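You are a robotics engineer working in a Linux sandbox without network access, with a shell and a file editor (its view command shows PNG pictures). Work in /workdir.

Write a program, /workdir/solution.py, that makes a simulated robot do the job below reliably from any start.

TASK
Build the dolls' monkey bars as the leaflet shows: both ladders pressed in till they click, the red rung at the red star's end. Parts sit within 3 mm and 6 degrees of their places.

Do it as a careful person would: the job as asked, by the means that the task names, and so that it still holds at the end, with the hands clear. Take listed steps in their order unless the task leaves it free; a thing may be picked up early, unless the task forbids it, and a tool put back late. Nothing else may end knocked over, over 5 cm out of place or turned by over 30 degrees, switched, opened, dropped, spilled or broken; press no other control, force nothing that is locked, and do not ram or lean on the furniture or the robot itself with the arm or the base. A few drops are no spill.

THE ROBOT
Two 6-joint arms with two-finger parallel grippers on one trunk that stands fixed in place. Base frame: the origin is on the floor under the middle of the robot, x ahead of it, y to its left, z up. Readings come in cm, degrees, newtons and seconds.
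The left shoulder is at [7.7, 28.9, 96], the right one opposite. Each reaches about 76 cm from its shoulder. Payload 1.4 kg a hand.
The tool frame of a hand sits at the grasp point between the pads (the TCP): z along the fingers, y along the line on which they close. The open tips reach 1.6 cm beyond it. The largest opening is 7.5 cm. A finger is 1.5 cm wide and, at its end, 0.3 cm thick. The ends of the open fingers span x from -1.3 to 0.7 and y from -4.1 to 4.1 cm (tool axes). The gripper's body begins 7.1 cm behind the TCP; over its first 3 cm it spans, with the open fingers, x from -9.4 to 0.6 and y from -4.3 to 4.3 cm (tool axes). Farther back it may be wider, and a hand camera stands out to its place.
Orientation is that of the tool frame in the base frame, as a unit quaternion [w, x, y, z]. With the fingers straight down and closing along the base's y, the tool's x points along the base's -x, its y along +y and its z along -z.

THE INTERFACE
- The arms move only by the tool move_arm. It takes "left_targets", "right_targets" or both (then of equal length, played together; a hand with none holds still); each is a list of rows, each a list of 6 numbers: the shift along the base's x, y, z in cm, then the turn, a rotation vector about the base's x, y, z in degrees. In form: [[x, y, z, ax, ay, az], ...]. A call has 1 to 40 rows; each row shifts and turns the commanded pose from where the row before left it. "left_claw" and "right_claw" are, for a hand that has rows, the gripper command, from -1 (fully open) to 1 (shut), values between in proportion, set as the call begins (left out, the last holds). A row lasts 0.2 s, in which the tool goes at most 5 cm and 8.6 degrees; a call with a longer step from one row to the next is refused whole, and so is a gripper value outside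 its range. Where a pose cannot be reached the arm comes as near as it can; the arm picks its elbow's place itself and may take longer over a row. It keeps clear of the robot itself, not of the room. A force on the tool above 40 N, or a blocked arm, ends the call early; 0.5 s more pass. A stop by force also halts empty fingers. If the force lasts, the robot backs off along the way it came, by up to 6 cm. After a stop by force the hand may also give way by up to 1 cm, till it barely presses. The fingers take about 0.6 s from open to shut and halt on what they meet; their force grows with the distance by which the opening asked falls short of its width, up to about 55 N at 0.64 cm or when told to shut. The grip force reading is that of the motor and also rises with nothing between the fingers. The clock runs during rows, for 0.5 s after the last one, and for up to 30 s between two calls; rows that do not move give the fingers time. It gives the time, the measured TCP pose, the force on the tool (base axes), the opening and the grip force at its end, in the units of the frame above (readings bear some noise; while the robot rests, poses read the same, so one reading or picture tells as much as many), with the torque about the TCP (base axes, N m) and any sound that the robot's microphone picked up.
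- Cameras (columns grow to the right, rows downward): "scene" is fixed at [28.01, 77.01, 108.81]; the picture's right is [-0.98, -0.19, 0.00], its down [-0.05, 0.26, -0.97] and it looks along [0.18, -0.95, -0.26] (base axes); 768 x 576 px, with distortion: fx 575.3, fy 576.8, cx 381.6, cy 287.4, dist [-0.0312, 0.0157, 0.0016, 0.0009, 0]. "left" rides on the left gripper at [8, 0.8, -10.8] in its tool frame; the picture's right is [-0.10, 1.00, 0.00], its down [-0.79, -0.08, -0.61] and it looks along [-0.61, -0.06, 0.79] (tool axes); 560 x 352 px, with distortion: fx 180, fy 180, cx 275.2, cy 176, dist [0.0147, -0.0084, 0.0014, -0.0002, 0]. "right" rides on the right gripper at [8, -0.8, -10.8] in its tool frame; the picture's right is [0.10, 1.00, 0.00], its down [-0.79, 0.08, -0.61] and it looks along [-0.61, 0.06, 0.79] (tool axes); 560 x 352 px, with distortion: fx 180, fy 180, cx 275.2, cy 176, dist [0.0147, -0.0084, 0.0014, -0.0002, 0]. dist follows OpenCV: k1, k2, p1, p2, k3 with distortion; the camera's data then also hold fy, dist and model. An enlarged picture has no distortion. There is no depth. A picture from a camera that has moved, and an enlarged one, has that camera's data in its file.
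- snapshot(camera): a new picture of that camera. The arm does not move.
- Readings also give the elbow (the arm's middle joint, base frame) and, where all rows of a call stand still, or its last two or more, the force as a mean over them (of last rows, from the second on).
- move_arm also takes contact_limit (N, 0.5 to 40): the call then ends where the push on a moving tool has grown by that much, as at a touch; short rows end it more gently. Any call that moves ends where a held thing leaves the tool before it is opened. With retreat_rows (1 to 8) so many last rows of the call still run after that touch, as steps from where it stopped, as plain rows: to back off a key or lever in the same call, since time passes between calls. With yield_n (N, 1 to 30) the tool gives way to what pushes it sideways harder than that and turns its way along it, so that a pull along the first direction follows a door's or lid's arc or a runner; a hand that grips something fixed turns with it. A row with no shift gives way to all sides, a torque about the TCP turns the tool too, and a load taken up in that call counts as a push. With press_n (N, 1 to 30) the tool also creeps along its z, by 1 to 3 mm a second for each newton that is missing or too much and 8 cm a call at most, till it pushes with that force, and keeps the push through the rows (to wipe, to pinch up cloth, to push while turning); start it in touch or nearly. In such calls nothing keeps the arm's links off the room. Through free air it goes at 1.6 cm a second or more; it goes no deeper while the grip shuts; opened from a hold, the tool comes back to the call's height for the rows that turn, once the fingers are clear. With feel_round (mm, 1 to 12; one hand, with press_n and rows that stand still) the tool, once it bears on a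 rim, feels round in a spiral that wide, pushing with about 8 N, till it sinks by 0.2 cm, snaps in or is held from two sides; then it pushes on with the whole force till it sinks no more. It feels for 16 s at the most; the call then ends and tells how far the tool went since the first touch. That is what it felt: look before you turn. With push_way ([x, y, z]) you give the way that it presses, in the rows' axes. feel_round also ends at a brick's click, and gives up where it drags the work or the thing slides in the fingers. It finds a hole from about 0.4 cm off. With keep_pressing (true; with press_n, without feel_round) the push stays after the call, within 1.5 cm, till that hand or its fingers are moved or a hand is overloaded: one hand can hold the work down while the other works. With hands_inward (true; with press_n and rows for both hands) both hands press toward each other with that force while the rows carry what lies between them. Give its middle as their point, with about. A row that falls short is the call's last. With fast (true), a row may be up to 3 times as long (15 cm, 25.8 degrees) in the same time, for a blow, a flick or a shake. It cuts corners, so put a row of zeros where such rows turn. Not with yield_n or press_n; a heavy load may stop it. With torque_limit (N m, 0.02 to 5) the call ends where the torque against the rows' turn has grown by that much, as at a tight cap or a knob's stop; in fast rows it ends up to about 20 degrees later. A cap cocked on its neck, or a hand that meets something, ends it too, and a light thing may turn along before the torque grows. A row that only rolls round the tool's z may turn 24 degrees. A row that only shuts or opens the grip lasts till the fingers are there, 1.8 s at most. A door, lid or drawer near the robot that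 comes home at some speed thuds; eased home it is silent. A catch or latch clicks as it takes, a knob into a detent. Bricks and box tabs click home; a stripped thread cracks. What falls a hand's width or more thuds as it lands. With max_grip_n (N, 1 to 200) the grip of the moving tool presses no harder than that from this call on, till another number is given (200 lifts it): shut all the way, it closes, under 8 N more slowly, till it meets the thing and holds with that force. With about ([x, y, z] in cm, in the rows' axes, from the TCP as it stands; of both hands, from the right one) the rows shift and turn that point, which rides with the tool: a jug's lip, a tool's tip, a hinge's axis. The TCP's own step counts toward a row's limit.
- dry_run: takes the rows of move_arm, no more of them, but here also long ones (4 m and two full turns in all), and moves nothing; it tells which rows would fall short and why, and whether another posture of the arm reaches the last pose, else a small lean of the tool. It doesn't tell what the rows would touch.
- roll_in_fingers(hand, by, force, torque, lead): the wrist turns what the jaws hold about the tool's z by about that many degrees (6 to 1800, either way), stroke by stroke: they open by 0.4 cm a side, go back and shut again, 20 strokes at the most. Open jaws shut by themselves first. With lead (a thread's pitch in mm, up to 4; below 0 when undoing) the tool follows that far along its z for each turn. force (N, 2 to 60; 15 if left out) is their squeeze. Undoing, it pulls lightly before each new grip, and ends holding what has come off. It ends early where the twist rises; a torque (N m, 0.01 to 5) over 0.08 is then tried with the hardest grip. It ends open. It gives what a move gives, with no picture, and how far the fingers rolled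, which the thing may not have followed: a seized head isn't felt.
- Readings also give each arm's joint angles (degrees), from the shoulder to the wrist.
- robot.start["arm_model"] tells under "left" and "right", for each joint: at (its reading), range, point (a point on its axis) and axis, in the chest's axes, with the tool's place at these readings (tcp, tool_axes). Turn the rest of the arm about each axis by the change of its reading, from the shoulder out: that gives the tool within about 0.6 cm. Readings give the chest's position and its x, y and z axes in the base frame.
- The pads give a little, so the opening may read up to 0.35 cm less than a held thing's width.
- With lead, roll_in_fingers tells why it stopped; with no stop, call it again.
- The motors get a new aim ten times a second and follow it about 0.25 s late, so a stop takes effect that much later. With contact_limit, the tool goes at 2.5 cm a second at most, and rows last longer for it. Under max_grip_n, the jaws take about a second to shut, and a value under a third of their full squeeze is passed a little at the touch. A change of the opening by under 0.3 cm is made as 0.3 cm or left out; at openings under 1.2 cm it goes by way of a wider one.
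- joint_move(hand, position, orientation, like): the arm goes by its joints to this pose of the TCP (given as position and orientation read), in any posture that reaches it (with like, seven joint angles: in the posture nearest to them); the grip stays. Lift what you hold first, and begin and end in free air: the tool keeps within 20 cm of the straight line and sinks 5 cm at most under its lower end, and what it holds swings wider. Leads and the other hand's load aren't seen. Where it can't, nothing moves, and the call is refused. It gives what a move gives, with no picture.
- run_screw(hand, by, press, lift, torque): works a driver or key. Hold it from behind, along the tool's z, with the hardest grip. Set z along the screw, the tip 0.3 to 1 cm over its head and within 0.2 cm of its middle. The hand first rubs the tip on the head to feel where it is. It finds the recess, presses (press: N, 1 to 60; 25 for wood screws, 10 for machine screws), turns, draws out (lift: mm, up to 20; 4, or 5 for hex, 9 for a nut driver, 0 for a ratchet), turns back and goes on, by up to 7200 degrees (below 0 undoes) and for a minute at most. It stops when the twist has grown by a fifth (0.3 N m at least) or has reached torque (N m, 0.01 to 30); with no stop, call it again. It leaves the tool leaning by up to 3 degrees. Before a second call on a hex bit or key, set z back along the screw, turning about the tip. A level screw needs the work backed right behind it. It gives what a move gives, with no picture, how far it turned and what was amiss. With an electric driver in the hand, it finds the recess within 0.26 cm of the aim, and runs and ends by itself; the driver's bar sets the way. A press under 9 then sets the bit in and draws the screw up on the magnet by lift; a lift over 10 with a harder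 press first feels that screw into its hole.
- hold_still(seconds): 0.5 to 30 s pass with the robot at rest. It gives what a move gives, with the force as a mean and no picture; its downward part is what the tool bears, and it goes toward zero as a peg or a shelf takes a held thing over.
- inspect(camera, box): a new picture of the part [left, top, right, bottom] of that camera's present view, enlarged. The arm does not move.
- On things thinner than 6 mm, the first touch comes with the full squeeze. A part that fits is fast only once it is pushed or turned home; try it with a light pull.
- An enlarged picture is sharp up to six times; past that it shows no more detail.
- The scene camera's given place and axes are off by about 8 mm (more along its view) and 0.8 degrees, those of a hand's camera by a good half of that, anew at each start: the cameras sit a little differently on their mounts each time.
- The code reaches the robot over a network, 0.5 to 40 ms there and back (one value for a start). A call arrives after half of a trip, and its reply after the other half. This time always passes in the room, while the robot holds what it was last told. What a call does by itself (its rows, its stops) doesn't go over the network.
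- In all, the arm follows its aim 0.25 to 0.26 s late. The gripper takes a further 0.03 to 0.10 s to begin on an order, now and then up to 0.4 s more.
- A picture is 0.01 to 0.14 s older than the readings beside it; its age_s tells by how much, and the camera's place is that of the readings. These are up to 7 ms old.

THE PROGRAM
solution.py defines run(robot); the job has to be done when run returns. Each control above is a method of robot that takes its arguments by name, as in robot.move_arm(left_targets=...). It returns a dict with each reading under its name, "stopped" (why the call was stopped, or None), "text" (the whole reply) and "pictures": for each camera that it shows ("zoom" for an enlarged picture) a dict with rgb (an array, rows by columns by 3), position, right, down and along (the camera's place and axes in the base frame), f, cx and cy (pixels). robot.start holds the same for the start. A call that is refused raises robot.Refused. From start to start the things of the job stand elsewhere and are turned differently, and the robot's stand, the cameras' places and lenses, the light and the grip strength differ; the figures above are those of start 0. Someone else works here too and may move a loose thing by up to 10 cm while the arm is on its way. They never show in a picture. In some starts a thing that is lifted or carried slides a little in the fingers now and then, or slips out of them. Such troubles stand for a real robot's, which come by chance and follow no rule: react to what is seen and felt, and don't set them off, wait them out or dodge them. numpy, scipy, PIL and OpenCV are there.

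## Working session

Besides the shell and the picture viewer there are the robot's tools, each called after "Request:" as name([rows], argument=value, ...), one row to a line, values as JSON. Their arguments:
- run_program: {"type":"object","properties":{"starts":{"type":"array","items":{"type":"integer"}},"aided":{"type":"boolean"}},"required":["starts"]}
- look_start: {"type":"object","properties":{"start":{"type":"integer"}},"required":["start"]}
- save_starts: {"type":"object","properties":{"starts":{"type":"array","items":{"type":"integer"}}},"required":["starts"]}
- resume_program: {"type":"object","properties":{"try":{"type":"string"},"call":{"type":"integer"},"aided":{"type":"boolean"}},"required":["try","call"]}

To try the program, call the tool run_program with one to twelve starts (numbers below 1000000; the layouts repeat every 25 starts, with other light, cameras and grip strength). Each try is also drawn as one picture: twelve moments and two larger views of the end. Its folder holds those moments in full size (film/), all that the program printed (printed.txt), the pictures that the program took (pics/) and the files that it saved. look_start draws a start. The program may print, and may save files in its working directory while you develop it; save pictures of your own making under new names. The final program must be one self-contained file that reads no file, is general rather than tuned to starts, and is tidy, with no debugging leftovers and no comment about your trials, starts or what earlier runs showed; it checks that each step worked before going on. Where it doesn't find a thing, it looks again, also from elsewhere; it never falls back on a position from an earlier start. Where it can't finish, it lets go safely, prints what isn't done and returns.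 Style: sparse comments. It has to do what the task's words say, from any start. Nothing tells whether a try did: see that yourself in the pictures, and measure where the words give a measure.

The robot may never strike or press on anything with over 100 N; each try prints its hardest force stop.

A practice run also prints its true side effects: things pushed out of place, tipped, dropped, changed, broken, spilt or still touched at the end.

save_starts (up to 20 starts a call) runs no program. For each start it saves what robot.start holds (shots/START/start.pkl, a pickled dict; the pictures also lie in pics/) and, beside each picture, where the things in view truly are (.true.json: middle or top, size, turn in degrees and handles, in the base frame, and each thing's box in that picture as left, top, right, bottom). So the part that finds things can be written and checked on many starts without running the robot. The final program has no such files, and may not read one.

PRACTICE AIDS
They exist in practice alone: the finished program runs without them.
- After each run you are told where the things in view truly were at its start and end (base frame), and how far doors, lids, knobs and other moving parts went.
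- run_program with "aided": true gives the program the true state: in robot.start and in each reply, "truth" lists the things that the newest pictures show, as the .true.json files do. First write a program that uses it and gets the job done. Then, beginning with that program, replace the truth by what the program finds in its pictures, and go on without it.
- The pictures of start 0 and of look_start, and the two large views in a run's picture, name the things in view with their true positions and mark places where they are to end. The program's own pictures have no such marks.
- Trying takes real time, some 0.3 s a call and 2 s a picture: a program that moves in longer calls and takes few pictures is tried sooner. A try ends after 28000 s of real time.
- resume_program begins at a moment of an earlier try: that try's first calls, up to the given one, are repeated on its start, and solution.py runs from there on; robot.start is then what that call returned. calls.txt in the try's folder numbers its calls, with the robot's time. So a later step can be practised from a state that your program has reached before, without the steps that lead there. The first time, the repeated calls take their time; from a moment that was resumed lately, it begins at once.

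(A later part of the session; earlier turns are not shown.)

```bash
cd /workdir && cat src/e_plan.py src/f_find.py src/g_parts.py
```

```text
# ---------------------------------------------------------------- keeping clear

class Obstacles:
    """Oriented boxes, each given as a pose with low and high corners."""

    def __init__(self, boxes):
        self.R = np.hstack([T[:3, :3] for T, _ in boxes])
        self.centres = np.array([T[:3, 3] @ T[:3, :3] + np.mean(box, 0) for T, box in boxes])
        self.halves = np.array([np.ptp(box, axis=0) / 2 for _, box in boxes])

    def room(self, balls):
        """The least distance that the balls keep, beyond the room they need."""
        d = np.abs((balls[:, :3] @ self.R).reshape(len(balls), -1, 3) - self.centres) - self.halves
        distance = np.linalg.norm(np.maximum(d, 0), axis=-1) + np.minimum(d.max(-1), 0)
        return (distance.min(1) - balls[:, 3] - balls[:, 4]).min()


def room_between(a, b):
    a, b = a[a[:, 3] > 0.6], b[b[:, 3] > 0.6]
    return (np.linalg.norm(a[:, None, :3] - b[:, :3], axis=-1) - a[:, None, 3] - b[:, 3]).min() - 3


def hidden(eye, points, balls):
    sight = points - eye
    along = np.clip((balls[:, :3] - eye) @ sight.T / np.sum(sight ** 2, 1), 0, 1)
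    miss = np.linalg.norm(eye + along[..., None] * sight - balls[:, None, :3], axis=-1)
    return (miss < balls[:, 3:4] + 0.3).any(0)


def visible(arm, q, points, balls, opening=None):
    """Which points the arm's camera has in its picture from posture q, past its own hand and these balls."""
    camera = arm.kin.forward(q) @ arm.mount
    c = apply(inv(camera), points)
    framed = (np.abs(c[:, 0]) < 1.4 * c[:, 2]) & (np.abs(c[:, 1]) < 0.9 * c[:, 2])
    return framed & ~hidden(camera[:3, 3], points, np.vstack([arm.balls(q, opening)[:-6], balls]))


def route(arm, goal, room):
    """A joint path along which room(q) stays ample, or None."""
    start, rng = arm.q, np.random.default_rng(0)
    ends = (room(start), room(goal))
    length = np.array([1, 0.9, 0.7, 0.45, 0.35, 0.25])

    def needed(q):
        return min(1.5, *(r - 0.3 + 0.15 * np.linalg.norm((q - e) * length) for r, e in zip(ends, (start, goal))))

    def free(a, b):
        between = np.linspace(a, b, int(np.linalg.norm((b - a) * length) / 1.5) + 2)[1:-1]
        return all(room(q) > needed(q) for q in rng.permutation(between))

    if free(start, goal):
        return [goal]
    nodes = [start, goal]
    for end, up, back in itertools.product((start, goal), (0, 4, 9, 15, 22), (0, 6, 14)):
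        T = arm.kin.forward(end)
        nodes.append(arm.posture(moved(T, up * EZ - back * unit((T[:3, 3] - arm.kin.root[:3, 3]) * [1, 1, 0]))))
    nodes = [q for q in nodes if q is not None]
    for _ in range(80):
        a, b = rng.choice(nodes, 2)
        nodes.append(a + (b - a) * rng.random() + rng.normal(size=6) * 12)
    nodes = nodes[:2] + [q for q in nodes[2:] if arm.slack(q) > 4 and room(q) > needed(q)]
    queue, done = [(0.0, 0.0, [0])], set()
    while queue:
        _, cost, path = heapq.heappop(queue)
        if path[-1] in done or len(path) > 1 and not free(nodes[path[-2]], nodes[path[-1]]):
            continue
        if path[-1] == 1:
            return [nodes[k] for k in path[1:]]
        done.add(path[-1])
        for k in set(range(len(nodes))) - done:
            total = cost + 5 + np.linalg.norm((nodes[k] - nodes[path[-1]]) * length)
            heapq.heappush(queue, (total + np.linalg.norm((goal - nodes[k]) * length), total, path + [k]))
    return None


# ---------------------------------------------------------------- finding things and calibrating

CELL = 0.3
GRID = np.stack(np.meshgrid(np.arange(18, 82, CELL), np.arange(-58, 48, CELL), indexing='ij'), -1)


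def plan_view(views, colour, levels):
    """For each cell of the table, how well the pictures agree on the colour at these heights."""
    total, count = 0.0, 0
    for view in views:
        image = view.rgb.min(-1) if colour == 'white' else likeness(view.rgb, colour).astype(np.float32)
        for z in levels:
            uv, depth = view.project(np.dstack([GRID, np.full(GRID.shape[:2], z)]))
            shown = view.shows(uv, depth)
            total, count = total + shown * view.sample(uv, image), count + shown
    return (total / np.maximum(count, 1)).astype(np.float32)


def sightings(shape, rest, views, count):
    """The likeliest places and turns on the table of a shape that rests in this attitude and height."""
    points = apply(rest, shape.points)
    low, high = points[:, 2].min(), points[:, 2].max()
    plan = plan_view(views, shape.colour, np.linspace(low, high, 3 + int(high - low) // 4)[1:-1])
    half = int(np.linalg.norm(points[:, :2], axis=1).max() / CELL) + 7
    yaws, scores = np.arange(0, 180, 5.0), []
    for yaw in yaws:
        cells = np.round((apply(turn(z=yaw), points)[:, 1::-1] / CELL + half) * 8).astype(np.int32)
        inside = np.zeros((2 * half + 1,) * 2, np.uint8)
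        for piece in shape.pieces:
            cv2.fillConvexPoly(inside, cv2.convexHull(cells[piece]), 1, shift=3)
        distance = ndimage.distance_transform_edt(1 - inside)
        across = np.tensordot(rot([0, 0, yaw])[:2, 1], np.indices(inside.shape) - half, 1)
        rims = [(distance > 2) & (distance < 6) & (across * side > 0) for side in (-1, 1)]
        scores.append(np.min([cv2.filter2D(plan, -1, np.float32(inside / inside.sum() - rim / rim.sum()))
                              for rim in rims], 0))
    best, turns = np.max(scores, 0), yaws[np.argmax(scores, 0)]
    peaks = np.argwhere((best == ndimage.maximum_filter(best, 9)) & (best > 0.06))
    peaks = sorted(map(tuple, peaks), key=lambda cell: -best[cell])[:count]
    return [shift(*GRID[cell]) @ turn(z=turns[cell]) for cell in peaks]


def resting(T, rests):
    """The pose most like T of a thing that lies in one of these attitudes."""
    def pose_of(rest):
        spin = T[:3, :3] @ rest[:3, :3].T
        turned = turn(z=math.degrees(math.atan2(spin[1, 0] - spin[0, 1], spin[0, 0] + spin[1, 1]))) @ rest
        return pose(np.r_[T[:2, 3], rest[2, 3]], turned[:3, :3])

    return min(map(pose_of, rests), key=lambda other: np.dot(apart(other, T), (10, 1)))


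def on_table(rests):
    """Gives the poses to try around that of a thing that lies in one of these attitudes."""
    steps = [shift(x) for x in (1, -1, 2, -2, 3.4, -3.4)] + [shift(y=y) for y in (1.2, -1.2)]
    steps += [turn(z=by) for by in (9, -9, 20, -20)] + [shift(x) @ turn(z=by) for x in (-1.6, 1.6) for by in (-9, 9)]

    def seeds(T):
        spot = resting(T, rests) @ inv(min(rests, key=lambda rest: np.linalg.norm(rest[2] - T[2])))
        rest = inv(spot) @ resting(T, rests)
        return [spot @ other for other in rests] + [spot @ step @ rest for step in steps]

    return seeds


def in_air(middle, turns):
    """Gives the poses to try around that of a thing that may have shifted, or turned about these axes."""
    steps = [pose(by * axis) for axis in np.eye(3) for by in (-1.3, 1.3)] + [shift(3.4), shift(-3.4)]
    steps += [turn(*(by * axis)) for by in (-10, 10, -24, 24) for axis in turns]
    return lambda T: [T @ pose(middle) @ step @ pose(-middle) for step in steps]


def try_place(shape, T, freedom, views, screens):
    """A trial fit, which leaves the cameras of the views as they are."""
    body, views = Body(shape, T, freedom), [copy.copy(view) for view in views]
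    cameras = {view.camera: Body(None, view.camera.T, CAMERA_PLAY) for view in views}
    for view in views:
        view.camera = cameras[view.camera]
    fit([body], views, (1.2, 0.7, 0.4, 0.1), screens)
    return body


def hunt(best, seeds, views, screens):
    """Fits a body anew from the seeds around its best pose so far, for as long as that helps."""
    for _ in range(4):
        start = best
        for T in seeds(start.T):
            best = max(best, try_place(best.shape, T, best.freedom, views, screens), key=Body.merit)
            if best.merit() > 0.88:
                return best
        if best.merit() < start.merit() + 0.04:
            break
    return best


def hue_of(T, views):
    """The hue of the rung at this pose, mostly from where it is neither pale nor overexposed."""
    points = apply(T, np.vstack([np.outer(np.linspace(-1.8, 1.8, 15), EX) + 0.3 * aside for aside in (EY, -EY, EZ, -EZ)]))
    rgb = np.vstack([view.sample(view.project(points)[0], view.rgb)[view.shows(*view.project(points))] for view in views])
    hue, sat, val = hsv(rgb)
    return np.angle(np.sum(sat ** 4 * (1.02 - val) * np.exp(1j * np.radians(hue))), deg=True)


def fit_base(view, guess):
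    body = Body(BASE, guess, play(3, 5))
    view.camera.freedom = FIXED
    fit([body], [view], (2.5, 1.5, 0.8, 0.4, 0.1))
    return body


def spot_base(view):
    rest = shift(z=BASE_TOP)
    found = [fit_base(view, spot @ turn(z=half) @ rest) for spot in sightings(BASE, rest, [view], 2) for half in (0, 180)]
    return max((body for body in found if body.seen(0.6, 60)), key=lambda body: body.count, default=None)


def fit_fingertips(arm):
    """Where the camera sits on the hand, as its pictures of the fingers tell."""
    known, anchor = play(0.8, 0.45), arm.T @ arm.mount
    seeds = [anchor @ shift(z=along) for along in (0, -0.8, 0.8, -1.6, 1.6)]
    for opening in (FULL_OPENING, 3.0):
        arm.grip(opening)
        fingers = Body(fingertip_shape(arm.opening), arm.T)
        view = arm.picture(arm.camera(), apply(arm.T, fingers.shape.points), 1.5)
        view.cover[:], cameras = 1e3, []
        for seed in seeds:
            view.camera = Body(None, seed, known)
            view.camera.anchor = anchor
            fit([fingers], [view], (0.8, 0.5, 0.25, 0.1))
            cameras.append(view.camera)
        best = max(cameras, key=lambda camera: camera.share)
        if not best.seen(0.55, 80):
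            return None
        known, anchor, seeds = best.known, best.T, [best.T]
    return inv(arm.T) @ anchor


def calibrate(arms, mounts, glimpses):
    """Sets the arms' joint offsets, camera mounts and feet so that all glimpses of the base agree; returns its pose."""
    tips = np.array([[0, -2, 0.5], [0, 2, 0.5]])
    usual = np.r_[1.5, 1.5, 1.5, 1.5, 2.5, 3.5, np.repeat([0.7, 0.45, 0.4, 0.6], 3)]

    def unpack(x):
        return shift(x[0], x[1], BASE_TOP) @ turn(z=x[2]), [
            (arm, offsets, moved(arm.mount, on_hand), Kinematics(moved(arm.drive.root, on_stand)))
            for arm, (offsets, on_hand, on_stand) in zip(arms, x[3:].reshape(2, 3, 6))]

    def misfit(x):
        (base, models), terms = unpack(x), [x[3:] / np.tile(usual, 2)]
        for arm, offsets, mount, kin in models:
            if mounts[arm] is not None:
                terms.append((apply(mount @ inv(mounts[arm]), tips) - tips).ravel() / 0.015)
            terms += [gap(base, kin.forward(motors + offsets) @ mount @ seen) / np.repeat([0.07, 0.12], 3)
                      for owner, motors, seen in glimpses if owner is arm]
        return np.concatenate(terms)

    arm, motors, seen = glimpses[0]
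    first = arm.kin.forward(motors) @ arm.mount @ seen
    x = least_squares(misfit, np.r_[first[:2, 3], heading(first[:3, 0]), np.zeros(36)], ftol=1e-4).x
    base, models = unpack(least_squares(misfit, x, loss='soft_l1', f_scale=2, ftol=1e-4).x)
    for arm, offsets, mount, kin in models:
        arm.offsets, arm.mount, arm.kin = offsets, mount, kin
    return base


# ---------------------------------------------------------------- the parts, their places and how to hold them

TIP_CORNER = np.array([0.6, 0, 1.55])
HALF_TURNS = (np.eye(4), turn(z=180))
CUBE = np.array(list(itertools.product((-1, 1), repeat=3)))


class Grasp:
    """A tool pose in a part's frame, the way (tool axes) off the part, the width held and the opening around it."""

    def __init__(self, T, away, width, opening, cost=0.0):
        self.T, self.away, self.width, self.opening, self.cost = T, np.asarray(away), width, opening, cost

    def clear(self, tool, more=0.0):
        return tool @ pose(self.away + unit(self.away) * more)


def pinch(frame, lean, depth, top, *jaws):
    """Grasp that closes along a frame's y, the fingertips at this depth under its origin; top is the part's."""
    R = reaching((0, 0, 0), 0, lean)[:3, :3]
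    corner = np.array([0.55 * math.sin(math.radians(lean)) - 0.6 * math.cos(math.radians(lean)), 0, -depth])
    return Grasp(frame @ pose(corner - R @ TIP_CORNER, R), R[2] * (depth + top + 0.45), *jaws)


def along(p, x):
    """Pose with this x and its z as nearly up as can be."""
    y = unit(np.cross(EZ, x))
    return pose(p, np.column_stack([x, y, np.cross(x, y)]))


def nearest(poses, T):
    return min(poses, key=lambda other: apart(other, T)[1])


class Part(Body):
    """A part of the kit: T is None while it is lost, and place is set while it sits in the build.

    Each kind gives: rests, the attitudes in which it may lie; keys, the points that go in first; entry, how far they
    go in; leeway, how well they have to be lined up; force, the hardest push it may need; details, what to enlarge.
    """
    twins, turns, details, slants, clicks = HALF_TURNS, np.eye(3), (), (0,), False

    def __init__(self, name, shape):
        super().__init__(shape, None)
        self.name, self.place, self.hue = name, None, None

    def middle(self):
        return apply(self.T, self.shape.middle)

    def matched(self, T):
        """The one of the poses alike to T that is turned as the part is."""
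        return nearest([T @ half for half in HALF_TURNS], self.T)

    def misfit(self, T):
        """How far the part's keys and middle are from where they would be at pose T."""
        points = np.vstack([self.keys, self.shape.middle])
        return apply(self.T, points) - apply(self.matched(T), points)


class Ladder(Part):
    flat = shift(z=TABLE + 0.6) @ turn(x=90) @ shift(z=-PEG_TOP / 2)
    rests = [[shift(z=TABLE + 0.7), shift(z=TABLE)], [flat, turn(z=180) @ flat]]
    balls = np.array([(x, 0, z, 1.1, 0.3) for x in (-2.7, 0, 2.7) for z in np.linspace(1.1, 15, 8)])
    keys, details = np.array([[-2.4, 0, 0], [2.4, 0, 0]]), [CUBE * (3, 1.2, 1.5) + (0, 0, 1.5)]
    entry, leeway, force, slants, clicks = 1.0, 0.05, 27, (-25, 25, -15, 15, 0), True

    def grasps(self, T):
        if T[2, 2] > 0.7:
            for half, z, lean in itertools.product(HALF_TURNS, BARS[2:], (55, 62, 70, 77)):
                tool = half @ reaching((-0.8, 0, z + 0.1), 0, lean)
                yield Grasp(tool, (0, 0, -5.6), 1.2, 3.4, abs(lean - 70) / 40 + (z - BARS[2]) / 10)
            return
        face = turn(x=-90 * np.sign(T[2, 1]))
        for half, lean, z in itertools.product(HALF_TURNS, (0, 15, 30, 40, 48), BARS[2:4]):
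            yield pinch(shift(z=z) @ face @ half, lean, 0.4, 0.6, 0.7, 2.2)
            for x in (-3, 3) if lean < 20 else ():
                yield pinch(shift(x, 0, z + 1.4) @ face @ turn(z=90) @ half, lean, 0.4, 0.6, 1.3, 3.0, 0.5)

    def stopovers(self):
        """Attitudes to let go in on the table, each with the one it comes to rest in."""
        rests = self.rests[0][1:] if self.T[2, 2] > 0.7 else self.rests[1] + [T @ turn(z=180) for T in self.rests[1]]
        return [(raised(rest, 0.05), rest) for rest in rests]


class Rail(Part):
    rests = [[shift(z=TABLE + RAIL_HALF) @ turn(x=roll) for roll in (0, 180, 90, -90)]]
    balls = np.array([(x, 0, 0, 0.9, 0.3) for x in np.linspace(-SPAN, SPAN, 13)])
    keys, details = np.array([[-SPAN, 0, -RAIL_HALF], [SPAN, 0, -RAIL_HALF]]), [CUBE * 2.5 + (x, 0, 1) for x in (-SPAN, SPAN)]
    entry, leeway, force = PEG_TOP - SHOULDER, 0.07, 6

    @staticmethod
    def roll(T):
        return 90 * round(math.degrees(math.atan2(T[2, 1], T[2, 2])) / 90)

    def grasps(self, T):
        roll = self.roll(T)
        for half, lean, x in itertools.product(HALF_TURNS, (0, 15, 28, 36, 40, 44, 48, 51), (-5.1, -1.7, 1.7, 5.1)):
            frame, cost = shift(x) @ turn(x=-roll) @ half, abs(x) / 8
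            if roll == 0 and lean > 20:
                yield pinch(frame @ turn(z=90), lean, -NOTCH_FLOOR - 0.1, RAIL_HALF, 2.6, 2.97, cost)
            yield pinch(frame, lean, 0.5, RAIL_HALF, *((1.8, 2.8) if roll % 180 else (1.2, 2.4)), cost + 0.3)

    def stopovers(self):
        """A rail that lies wrong is let go aslant, so that it tips over by a quarter turn."""
        roll, upright = self.roll(self.T), self.rests[0][0]
        tipped = [(raised(upright @ turn(x=roll + 55 * way), 1.0), upright @ turn(x=roll + 90 * way))
                  for way in (-1, 1) if abs((roll + 90 * way + 180) % 360 - 180) < abs(roll)]
        return tipped + [(raised(upright @ turn(x=roll), 0.15), upright @ turn(x=roll))]


class Rung(Part):
    rests = [[shift(z=TABLE + 1.6)], [shift(z=TABLE + 0.61)], [shift(z=BASE_TOP + 0.61)]]
    twins = [half @ turn(x=spin) for half in HALF_TURNS for spin in (0, -12, 12, -24, 24, -34, 34)]
    balls = np.array([(x, 0, 0, 0.61, 0.3) for x in np.linspace(-3.9, 3.9, 7)])
    keys, turns = np.array([[-PEG_X, 0, 0], [PEG_X, 0, 0]]), (EY, EZ)
    entry, leeway, force = RAIL_HALF - NOTCH_FLOOR, 0.1, 3

    def grasps(self, T):
        for half, lean in itertools.product(HALF_TURNS, (0, 15, 28, 36, 42, 47, 51)):
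            frame = inv(T) @ along(T[:3, 3], T[:3, 0]) @ half
            yield pinch(frame, lean, 0.6 if T[2, 3] > TABLE + 1.2 else 0.42, 0.61, 1.2, 2.5)

    def matched(self, T):
        T = nearest([T @ half for half in HALF_TURNS], along(self.T[:3, 3], self.T[:3, 0]))
        return T @ turn(x=rotvec(inv(T) @ self.T)[0])

    def stopovers(self):
        return [(raised(self.rests[1][0], 0.1), self.rests[1][0])]


class Place:
    """A place in the build, given in the base's frame, with the places that carry it."""

    def __init__(self, name, base, local, supports=()):
        self.name, self.base, self.local, self.supports, self.part = name, base, local, supports, None

    def pose(self):
        """Where a part belongs here, as its supports stand."""
        if not self.supports or not all(place.part for place in self.supports):
            return self.base.T @ self.local
        a, b = (apply(nearest([place.part.T @ half for half in HALF_TURNS], self.base.T @ place.local),
                      apply(inv(place.local), self.local[:3, 3]) * [1, 0, 1]) for place in self.supports)
        return along((a + b) / 2, unit(b - a))


def places_on(base):
    """The leaflet's steps in order."""
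    ladders = [Place('ladder', base, shift(0, y, SEAT)) for y in (-SPAN, SPAN)]
    height = SEAT + SHOULDER + RAIL_HALF
    rails = [Place('rail', base, shift(x, 0, height) @ turn(z=90), ladders) for x in (PEG_X, -PEG_X)]
    rungs = [Place(f'{colour} rung', base, shift(0, (2 - k) * NOTCH_PITCH, height + NOTCH_FLOOR + NECK), rails[::-1])
             for k, colour in enumerate(RUNG_HUES)]
    return ladders + rails + rungs
```

```bash
cd /workdir && cat src/h_world.py src/i_choose.py
```

```text
# ---------------------------------------------------------------- the table and what is on it

PARKED = (27, 36, 101)
SURVEY = (((27, 22, 100), -10, 0), ((36, 19, 100), -20, 25), ((39, 29, 100), 15, 25))
BASE_VIEWS = (((-24, 27, 26), -20), ((-16, 20, 31), 20), ((-23, 11, 29), 25), ((-25, 2, 27), -15), ((-31, 8, 24), 0))
LOOKOUTS = (((34, 16, 101), -15, 20), ((38, 29, 100), 10, 25), ((26, 18, 100), -20, 0), ((50, 17, 106), -15, 30))
LOW_VIEWS = (((-31, 12, 12), 0), ((-29, 2, 15), 15))
LYING = play((1, 1, 0.3), (1.5, 1.5, 6))
HOLDERS = {Ladder: [((-3.5, -6, 0), (3.5, 6, 1.8))],
           Rung: [((-3.75, -10.75, 0), (3.75, 10.75, 0.5))] + [((x - 0.4, -10, 0), (x + 0.4, 10, 2)) for x in (-PEG_X, PEG_X)]}


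def footing(T):
    return shift(*T[:2, 3], TABLE) @ turn(z=heading(T[:3, 0]))


class Holder:
    """The stand that the parts of one kind come in; it is known only by them. Seats are places along its y."""

    def __init__(self, kind):
        self.kind, self.T, self.seats = kind, None, {}

    def follow(self, parts):
        held = [part for part in parts if type(part) is self.kind and not part.place and part.T[2, 2] > 0.9
                and abs(part.T[2, 3] - part.rests[0][0][2, 3]) < 0.45]
        if held and (self.T is None or len(held) == len(self.seats)):
            middle = footing(pose(np.mean([part.T[:3, 3] for part in held], 0), held[0].T[:3, :3]))
            self.T = middle if self.T is None else (
                nearest([middle @ half for half in HALF_TURNS], self.T) @ shift(y=-np.mean(list(self.seats.values()))))
        self.seats = {part: apply(inv(self.T), part.T[:3, 3])[1] for part in held}

    def boxes(self):
        return [(self.T, box) for box in HOLDERS[self.kind] if self.T is not None]


class World:
    def __init__(self, rig):
        self.rig, self.base, self.leaflet = rig, None, None
        self.holders, self.places, self.unsure, self.last_seen = [Holder(kind) for kind in HOLDERS], [], [], {}
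        self.parts = ([Ladder('ladder', LADDER) for _ in range(2)] + [Rail('rail', RAIL) for _ in range(2)]
                      + [Rung(f'{colour} rung', rung_shape(colour if colour in HUES else 'warm')) for colour in RUNG_HUES])

    def known(self):
        return [part for part in self.parts if part.T is not None]

    def loose(self, name):
        return [part for part in self.known() if part.name == name and not part.place]

    def furniture(self):
        """The table, the robot's stand, and the leaflet, the other kit and the window around the base."""
        boxes = [((-50, -150, 0), (150, 150, TABLE)), ((-30, -45, 0), (17.5, 45, 87))]
        if self.leaflet is None:
            boxes += [((40, -150, 0), (150, 150, 91.5)), ((66, -150, 0), (150, 150, 104))]
        boxes = [(np.eye(4), box) for box in boxes]
        if self.base is not None:
            around = [((26, -90, -1), (60, 90, 90)), ((-13, 44, -1), (60, 90, 11)), ((-90, -90, -1), (60, -54, 9)),
                      ((-90, -90, -1), (60, -63, 90))]
            boxes += [(pose(self.base.T[:3, 3]), box) for box in around]
            boxes += [(self.base.T, box) for box in BASE.boxes]
        if self.leaflet is not None:
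            boxes.append((self.leaflet, ((0, -32, 0), (10, 16, 30))))
        return boxes

    def boxes(self, without=()):
        boxes = self.furniture() + [box for holder in self.holders for box in holder.boxes()]
        return boxes + self.unsure + [(part.T, part.shape.bounds) for part in self.known() if part not in without]

    def obstacles(self, without=(), more=()):
        return Obstacles(self.boxes(without) + list(more))

    def lose(self, part):
        """Forgets where a part is, and the others in its holder; the arms keep off where they may now be."""
        mates = next((holder.seats for holder in self.holders if part in holder.seats), ())
        for lost in [other for other in self.known() if other is part or other in mates]:
            if mates:
                self.unsure.append((footing(lost.T), ((-12, -12, 0), (12, 12, lost.shape.bounds[1, 2] + 2))))
            if lost.place:
                lost.place.part = None
            self.last_seen[lost], lost.T, lost.place = lost.T, None, None

    def lifted(self, part):
        for holder in self.holders:
            holder.seats.pop(part, None)

    def room(self, arm):
        """A test of how much room a posture leaves this arm and its load."""
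        obstacles, other = self.obstacles([arm.load]), self.rig.other(arm).laden()

        def room(q):
            balls = arm.laden(q)
            return min(obstacles.room(balls[5:]), room_between(balls, other))

        return room

    def move(self, arm, q, first=True):
        """Takes an arm to a posture; with the right of way, the other arm makes room if it has to."""
        other = self.rig.other(arm)
        if q is None:
            raise Setback('a pose is out of reach')
        path = route(arm, q, self.room(arm)) if room_between(arm.laden(q), other.laden()) > (3 if first else 0) else None
        if path is None and first:
            self.park(other)
            path = route(arm, q, self.room(arm))
        if path is None:
            raise Setback('no free way for the arm')
        arm.travel(path)

    def park(self, arm):
        self.move(arm, arm.posture(reaching(np.multiply(PARKED, (1, arm.side, 1)), 0, 10)), False)

    def glimpse(self, arm, T, shots, glimpses):
        """Takes a wide picture from this pose, and a close one of the base where it shows."""
        q = arm.posture(T)
        if q is None or self.room(arm)(q) < 0:
            return
        self.move(arm, q)
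        wide = arm.picture(arm.camera())
        shots.append((arm, arm.motors, wide))
        base = self.base and fit_base(wide, self.base.T)
        if not base or not base.seen(0.6, 60):
            base = spot_base(wide)
        if base:
            base = fit_base(arm.picture(wide.camera, apply(base.T, BASE.corners)), base.T)
        if base and base.seen(0.7, 200):
            glimpses.append((arm, arm.motors, inv(wide.camera.T) @ base.T))
            self.base = self.base or Body(BASE, shift(*base.T[:2, 3], BASE_TOP) @ turn(z=heading(base.T[:3, 0])))

    def circle_base(self, arm, eyes, shots, glimpses):
        for (x, y, z), roll in eyes if self.base else ():
            middle = self.base.T[:3, 3]
            self.glimpse(arm, arm.looking(middle + (x, y * arm.side, z), middle, roll * arm.side), shots, glimpses)

    def survey(self):
        """Finds the base, calibrates both arms against it, and finds the parts."""
        arms, shots, glimpses, mounts = self.rig.arms, [], [], {}
        for arm in sorted(arms, key=lambda arm: abs(arm.T[1, 3])):
            self.park(arm)
        for arm in arms:
            for bearing in (0, -25, 20):
                self.move(arm, arm.posture(reaching((45, 28 * arm.side, 105), bearing * arm.side, 72)))
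                mounts[arm] = fit_fingertips(arm)
                if mounts[arm] is not None:
                    break
            arm.grip(0.3)
            for (x, y, z), bearing, lean in SURVEY:
                self.glimpse(arm, reaching((x, y * arm.side, z), bearing * arm.side, lean), shots, glimpses)
            self.circle_base(arm, BASE_VIEWS, shots, glimpses)
            self.park(arm)
        if any(sum(owner is arm for owner, _, _ in glimpses) < 3 for arm in arms):
            raise Setback('the base was not found')
        self.base = Body(BASE, calibrate(arms, mounts, glimpses))
        for arm, motors, view in shots:
            view.camera = Body(None, arm.kin.forward(motors + arm.offsets) @ arm.mount, CAMERA_PLAY)
        self.find([view for _, _, view in shots])
        self.note_leaflet()
        for arm in arms:
            self.circle_base(arm, LOW_VIEWS, shots, glimpses)
            self.park(arm)
        self.base = Body(BASE, calibrate(arms, mounts, glimpses))
        self.places = places_on(self.base)

    def note_leaflet(self):
        """The leaflet stands behind the base and all that lies there."""
        x, y = self.base.T[:2, 3]
        corners = np.vstack([[x + 5.5, y, 0]] + [apply(part.T, part.shape.corners) for part in self.known()])
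        self.leaflet = shift(corners[np.abs(corners[:, 1] - y + 8) < 24, 0].max() + 1.5, y, TABLE) @ turn(y=20)

    def close_views(self, points):
        """Enlarged pictures of these points by the cameras that have them in view."""
        return [arm.picture(arm.camera(), points, 2.5) for arm in self.rig.arms
                if visible(arm, arm.q, points, self.rig.other(arm).balls()).mean() > 0.7]

    def search(self, shape, rests, views, hint=None):
        """Tries the likeliest spots of the wide views in enlarged pictures; returns the shape's pose and those, or None."""
        others, best, proof = [self.base] + self.known(), None, None
        taken = [other.middle() for other in self.known() if other.shape is shape]

        def fresh(T):
            return all(np.linalg.norm(apply(T, shape.middle) - p) > 1.1 for p in taken)

        def candidates():
            if hint is not None:
                yield from ((resting(hint, group), group) for group in rests if apart(resting(hint, group), hint)[1] < 30)
            spots = [sightings(shape, group[0], views, 8) for group in rests]
            for rank in range(8):
                yield from ((spot @ group[0], group) for group, found in zip(rests, spots) for spot in found[rank:rank + 1])

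        for T, group in candidates():
            close = self.close_views(apply(T, shape.corners)) if fresh(T) else None
            if not close:
                continue
            body = try_place(shape, T, LYING, close, others)
            first = body.merit()
            if body.merit() > 0.2 and (body.merit() < 0.88 or len(group) > 1):
                body = hunt(body, on_table(group), close, others)
            print('   try', shape.colour, T[:3, 3], round(first, 2), '->', body.T[:3, 3], round(heading(body.T[:3, 0])), round(angle(body.T[:3, 2], EZ)), len(close), round(body.share, 2), body.count, round(body.merit(), 2))
            if fresh(body.T) and body.merit() > (best.merit() if best else 0.6):
                best, proof = body, close
            if best and best.merit() > 0.72:
                break
        return best and (best.T, proof)

    def find(self, views=()):
        """Looks for the lost parts from one pair of lookouts after another."""
        views, ladders = list(views), self.parts[:2]
        for (x, y, z), bearing, lean in LOOKOUTS:
            for arm in self.rig.arms:
                q = arm.posture(reaching((x, y * arm.side, z), bearing * arm.side, lean))
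                if self.room(arm)(q) > 0:
                    self.move(arm, q)
            views += [arm.picture(arm.camera()) for arm in self.rig.arms]
            if all(ladder.T is None for ladder in ladders):
                pair = self.search(LADDER_PAIR, [Ladder.rests[0][:1]], views)
                for ladder, row in zip(ladders, LADDER_ROWS if pair else ()):
                    self.found(ladder, pair[0] @ shift(y=row), pair[1])
            for part in self.parts:
                sighted = part.T is None and self.search(part.shape, part.rests, views, self.last_seen.get(part))
                if sighted:
                    self.found(part, *sighted)
            if len(self.known()) == len(self.parts):
                break
        self.unsure.clear()
        self.name_rungs()
        for holder in self.holders:
            holder.follow(self.known())

    def found(self, part, T, views):
        part.T, part.hue = T, hue_of(T, views) if isinstance(part, Rung) else None

    def name_rungs(self):
        """Shares the names out among the warm rungs that are not built in, as their hues fit best."""
        rungs = [part for part in self.parts if part.shape.colour == 'warm' and not part.place]

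        def misfit(names):
            return sum(hue_gap(rung.hue, RUNG_HUES[name.split()[0]]) ** 2 for rung, name in zip(rungs, names) if rung.T is not None)

        for rung, name in zip(rungs, min(itertools.permutations(rung.name for rung in rungs), key=misfit)):
            rung.name = name

    def look(self, arm, part, spots, both=False):
        """Fits a part and the build in new pictures of some spots; tells whether the part was seen."""
        cameras = {viewer: viewer.camera() for viewer in (arm, self.rig.other(arm))[:1 + both]}
        views = [viewer.picture(camera, points) for viewer, camera in cameras.items() for points in spots
                 if visible(viewer, viewer.q, points, self.rig.other(viewer).balls()).mean() > 0.2]
        built = [other for other in self.known() if other.place and other is not part and both]
        for other in built:
            other.anchor, other.freedom = other.matched(other.place.pose()), play(0.06, 0.4) if other.clicks else play(0.12, 1)
        if part is arm.load or both:
            part.T = part.anchor = arm.T @ arm.hold if part is arm.load else part.T
            part.freedom, seeds = play(0.6, 4), in_air(part.shape.middle, part.turns)
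        else:
            rests = min(part.rests, key=lambda group: np.dot(apart(resting(part.T, group), part.T), (10, 1)))
            part.anchor, part.freedom, seeds = resting(part.T, rests), LYING, on_table(rests)
        bodies = [part] + built + [self.base] * both
        screens = [body for body in [self.base] + self.known() if body not in bodies]
        before = {node: node.T for node in (*bodies, *cameras.values())}
        for viewer, camera in cameras.items():
            camera.T = inv(viewer.drift) @ camera.T if both else camera.T
        fit(bodies, views, (0.8, 0.4, 0.2, 0.1), screens)
        if any(camera.count and camera.share < 0.5 for camera in cameras.values()) and both:
            for node, T in before.items():
                node.T = T
            fit(bodies, views, (1.6, 1.0, 0.6, 0.3, 0.1), screens)
        if views and part.merit() < 0.74:
            best = hunt(part, seeds, views, bodies[1:] + screens)
            if best.merit() > part.merit() + 0.05 + 0.04 * apart(best.T, part.T)[0]:
                part.T, part.anchor = best.T, best.anchor
                fit(bodies, views, (0.4, 0.2, 0.1), screens)
        for body in bodies:
            body.T = body.T if body.seen(0.55) else before[body]
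        for viewer, camera in cameras.items():
            viewer.drift = camera.anchor @ inv(camera.T) if camera.seen(0.5) else np.eye(4)
        if part is arm.load and part.seen(0.55):
            arm.hold = inv(arm.T) @ arm.drift @ part.T
        self.views = views
        return part.seen(0.55)

    def watch(self, worker, points, postures):
        """Brings the other hand's camera to where it sees these points from the side."""
        arm, target = self.rig.other(worker), points.mean(0)
        busy = np.vstack([worker.balls(q) for q in postures])
        room, side = self.room(arm), target - (worker.T @ worker.mount)[:3, 3]
        screens = [body for body in self.known() if body is not worker.load]

        def merit(q):
            if q is None or room(q) < 1 or room_between(arm.balls(q), busy) < 3.5:
                return -BARRED
            eye, shown = (arm.kin.forward(q) @ arm.mount)[:3, 3], visible(arm, q, points, busy)
            for body in screens:
                shown &= ~blocked(apply(inv(body.T), eye), apply(inv(body.T), points), body.shape.boxes)
            return 2 * shown.mean() + ramp(angle(target - eye, side), 0, 70) - np.linalg.norm(target - eye) / 50

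        options = [arm.posture(arm.looking(target + rot([0, 0, around * arm.side]) @ rot([0, -up, 0]) @ EX * far, target))
                   for around in (90, 105, 120, 140, 160) for up in (12, 24, 38) for far in (22, 29)]
        best = max(options, key=merit)
        path = route(arm, best, room) if merit(best) > max(merit(arm.q) + 0.2, -1) else None
        if path:
            arm.travel(path)


# ---------------------------------------------------------------- choosing a hand and a grasp

HOVER, LIFT, AWKWARD, BARRED = 2.5, 3.5, 3.5, 1e3
SPOTS = [shift(x, y) @ turn(z=yaw) for x in (33, 38, 43, 49, 55) for y in range(-24, 25, 6) for yaw in range(0, 180, 15)]
Transfer = collections.namedtuple('Transfer', 'cost part arm grasp goal twin place')


def strain(arm, poses, opening, obstacles):
    """How awkward these tool poses are for an arm; BARRED where one is out of reach or blocked."""
    postures = [arm.posture(T, 5) for T in poses]
    if any(q is None for q in postures):
        return BARRED
    room = min(obstacles.room(arm.balls(q, opening)[5:]) for q in postures)
    slack = min(arm.slack(q) for q in postures)
    return BARRED if room < 0 else 2 * ramp(room, 0.6, 0) ** 2 + 3 * ramp(slack, 35, 5) ** 2


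def handling(arm, grasp, T, obstacles, rise=LIFT):
    """The strain of taking or leaving a part at pose T."""
    tool = T @ grasp.T
    return strain(arm, (tool, grasp.clear(tool, HOVER), raised(tool, rise)), grasp.opening, obstacles)


def holds(arms, part, T):
    """All ways (cost, arm, grasp) to hold a part that lies at pose T."""
    itself = Obstacles([(np.eye(4), part.shape.bounds)])
    return [(grasp.cost, arm, grasp) for grasp in part.grasps(T) if itself.room(placed(grasp.T, PALM)) > 0 for arm in arms]


def pickups(ways, T, obstacles):
    ways = [(cost + handling(arm, grasp, T, obstacles), arm, grasp) for cost, arm, grasp in ways]
    return [way for way in ways if way[0] < BARRED]


def cheapest(transfers):
    return min((t for t in transfers if t and t.cost < BARRED), key=lambda t: t.cost, default=None)


def deliver(part, ways, goal, obstacles, place=None):
    """The cheapest transfer of a part, held in one of these ways, to a goal; or None."""
    best, rise = None, part.entry + HOVER if place else LIFT
    for cost, arm, grasp in sorted(ways, key=lambda way: way[0]):
        for twin in part.twins if best is None or cost < best.cost else ():
            total = cost + handling(arm, grasp, goal @ twin, obstacles, rise) + (1 - twin[2, 2]) * 8
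            best = cheapest([best, Transfer(total, part, arm, grasp, goal, twin, place)])
    return best


def stopover(world, part, ways, place, ahead=()):
    """The cheapest transfer to a free spot of the table from which the part can go on to its place; or None."""
    now, then = world.obstacles([part]), world.obstacles([part], ahead)
    things, options = Obstacles(world.boxes([part])[1:] + list(ahead)), []
    for rank, (release, rest) in enumerate(part.stopovers() if ways else ()):
        onward = [deliver(part, [way], place.pose(), then, place) for way in holds(world.rig.arms, part, rest)]
        onward = sorted((t[:1] + t[2:4] for t in onward if t), key=lambda way: way[0])[:12]
        for spot in SPOTS:
            T = spot @ rest
            if things.room(placed(T, part.balls)) > 2:
                aside = np.linalg.norm(spot[:2, 3] - (38, 0)) / 50
                later = min([20 + 4 * rank + 10 * aside] + [way[0] for way in pickups(onward, T, then)])
                options.append((later + aside, spot @ release))
    best = None
    for later, goal in sorted(options, key=lambda option: option[0]):
        if best and later + 0.5 > best.cost:
            break
        best = cheapest([best, deliver(part, [(cost + later, arm, grasp) for cost, arm, grasp in ways], goal, now)])
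    return best


def plan(world, part, place, ahead=()):
    """The next transfer that brings a part toward its place, with these boxes standing by then; or None."""
    ways, then = holds(world.rig.arms, part, part.T), world.obstacles([part], ahead)
    direct = deliver(part, pickups(ways, part.T, then), place.pose(), then, place)
    if direct and direct.cost < AWKWARD:
        return direct
    detour = stopover(world, part, pickups(ways, part.T, world.obstacles([part])), place, ahead)
    return cheapest([direct, detour and detour._replace(cost=detour.cost + AWKWARD / 2)])
```

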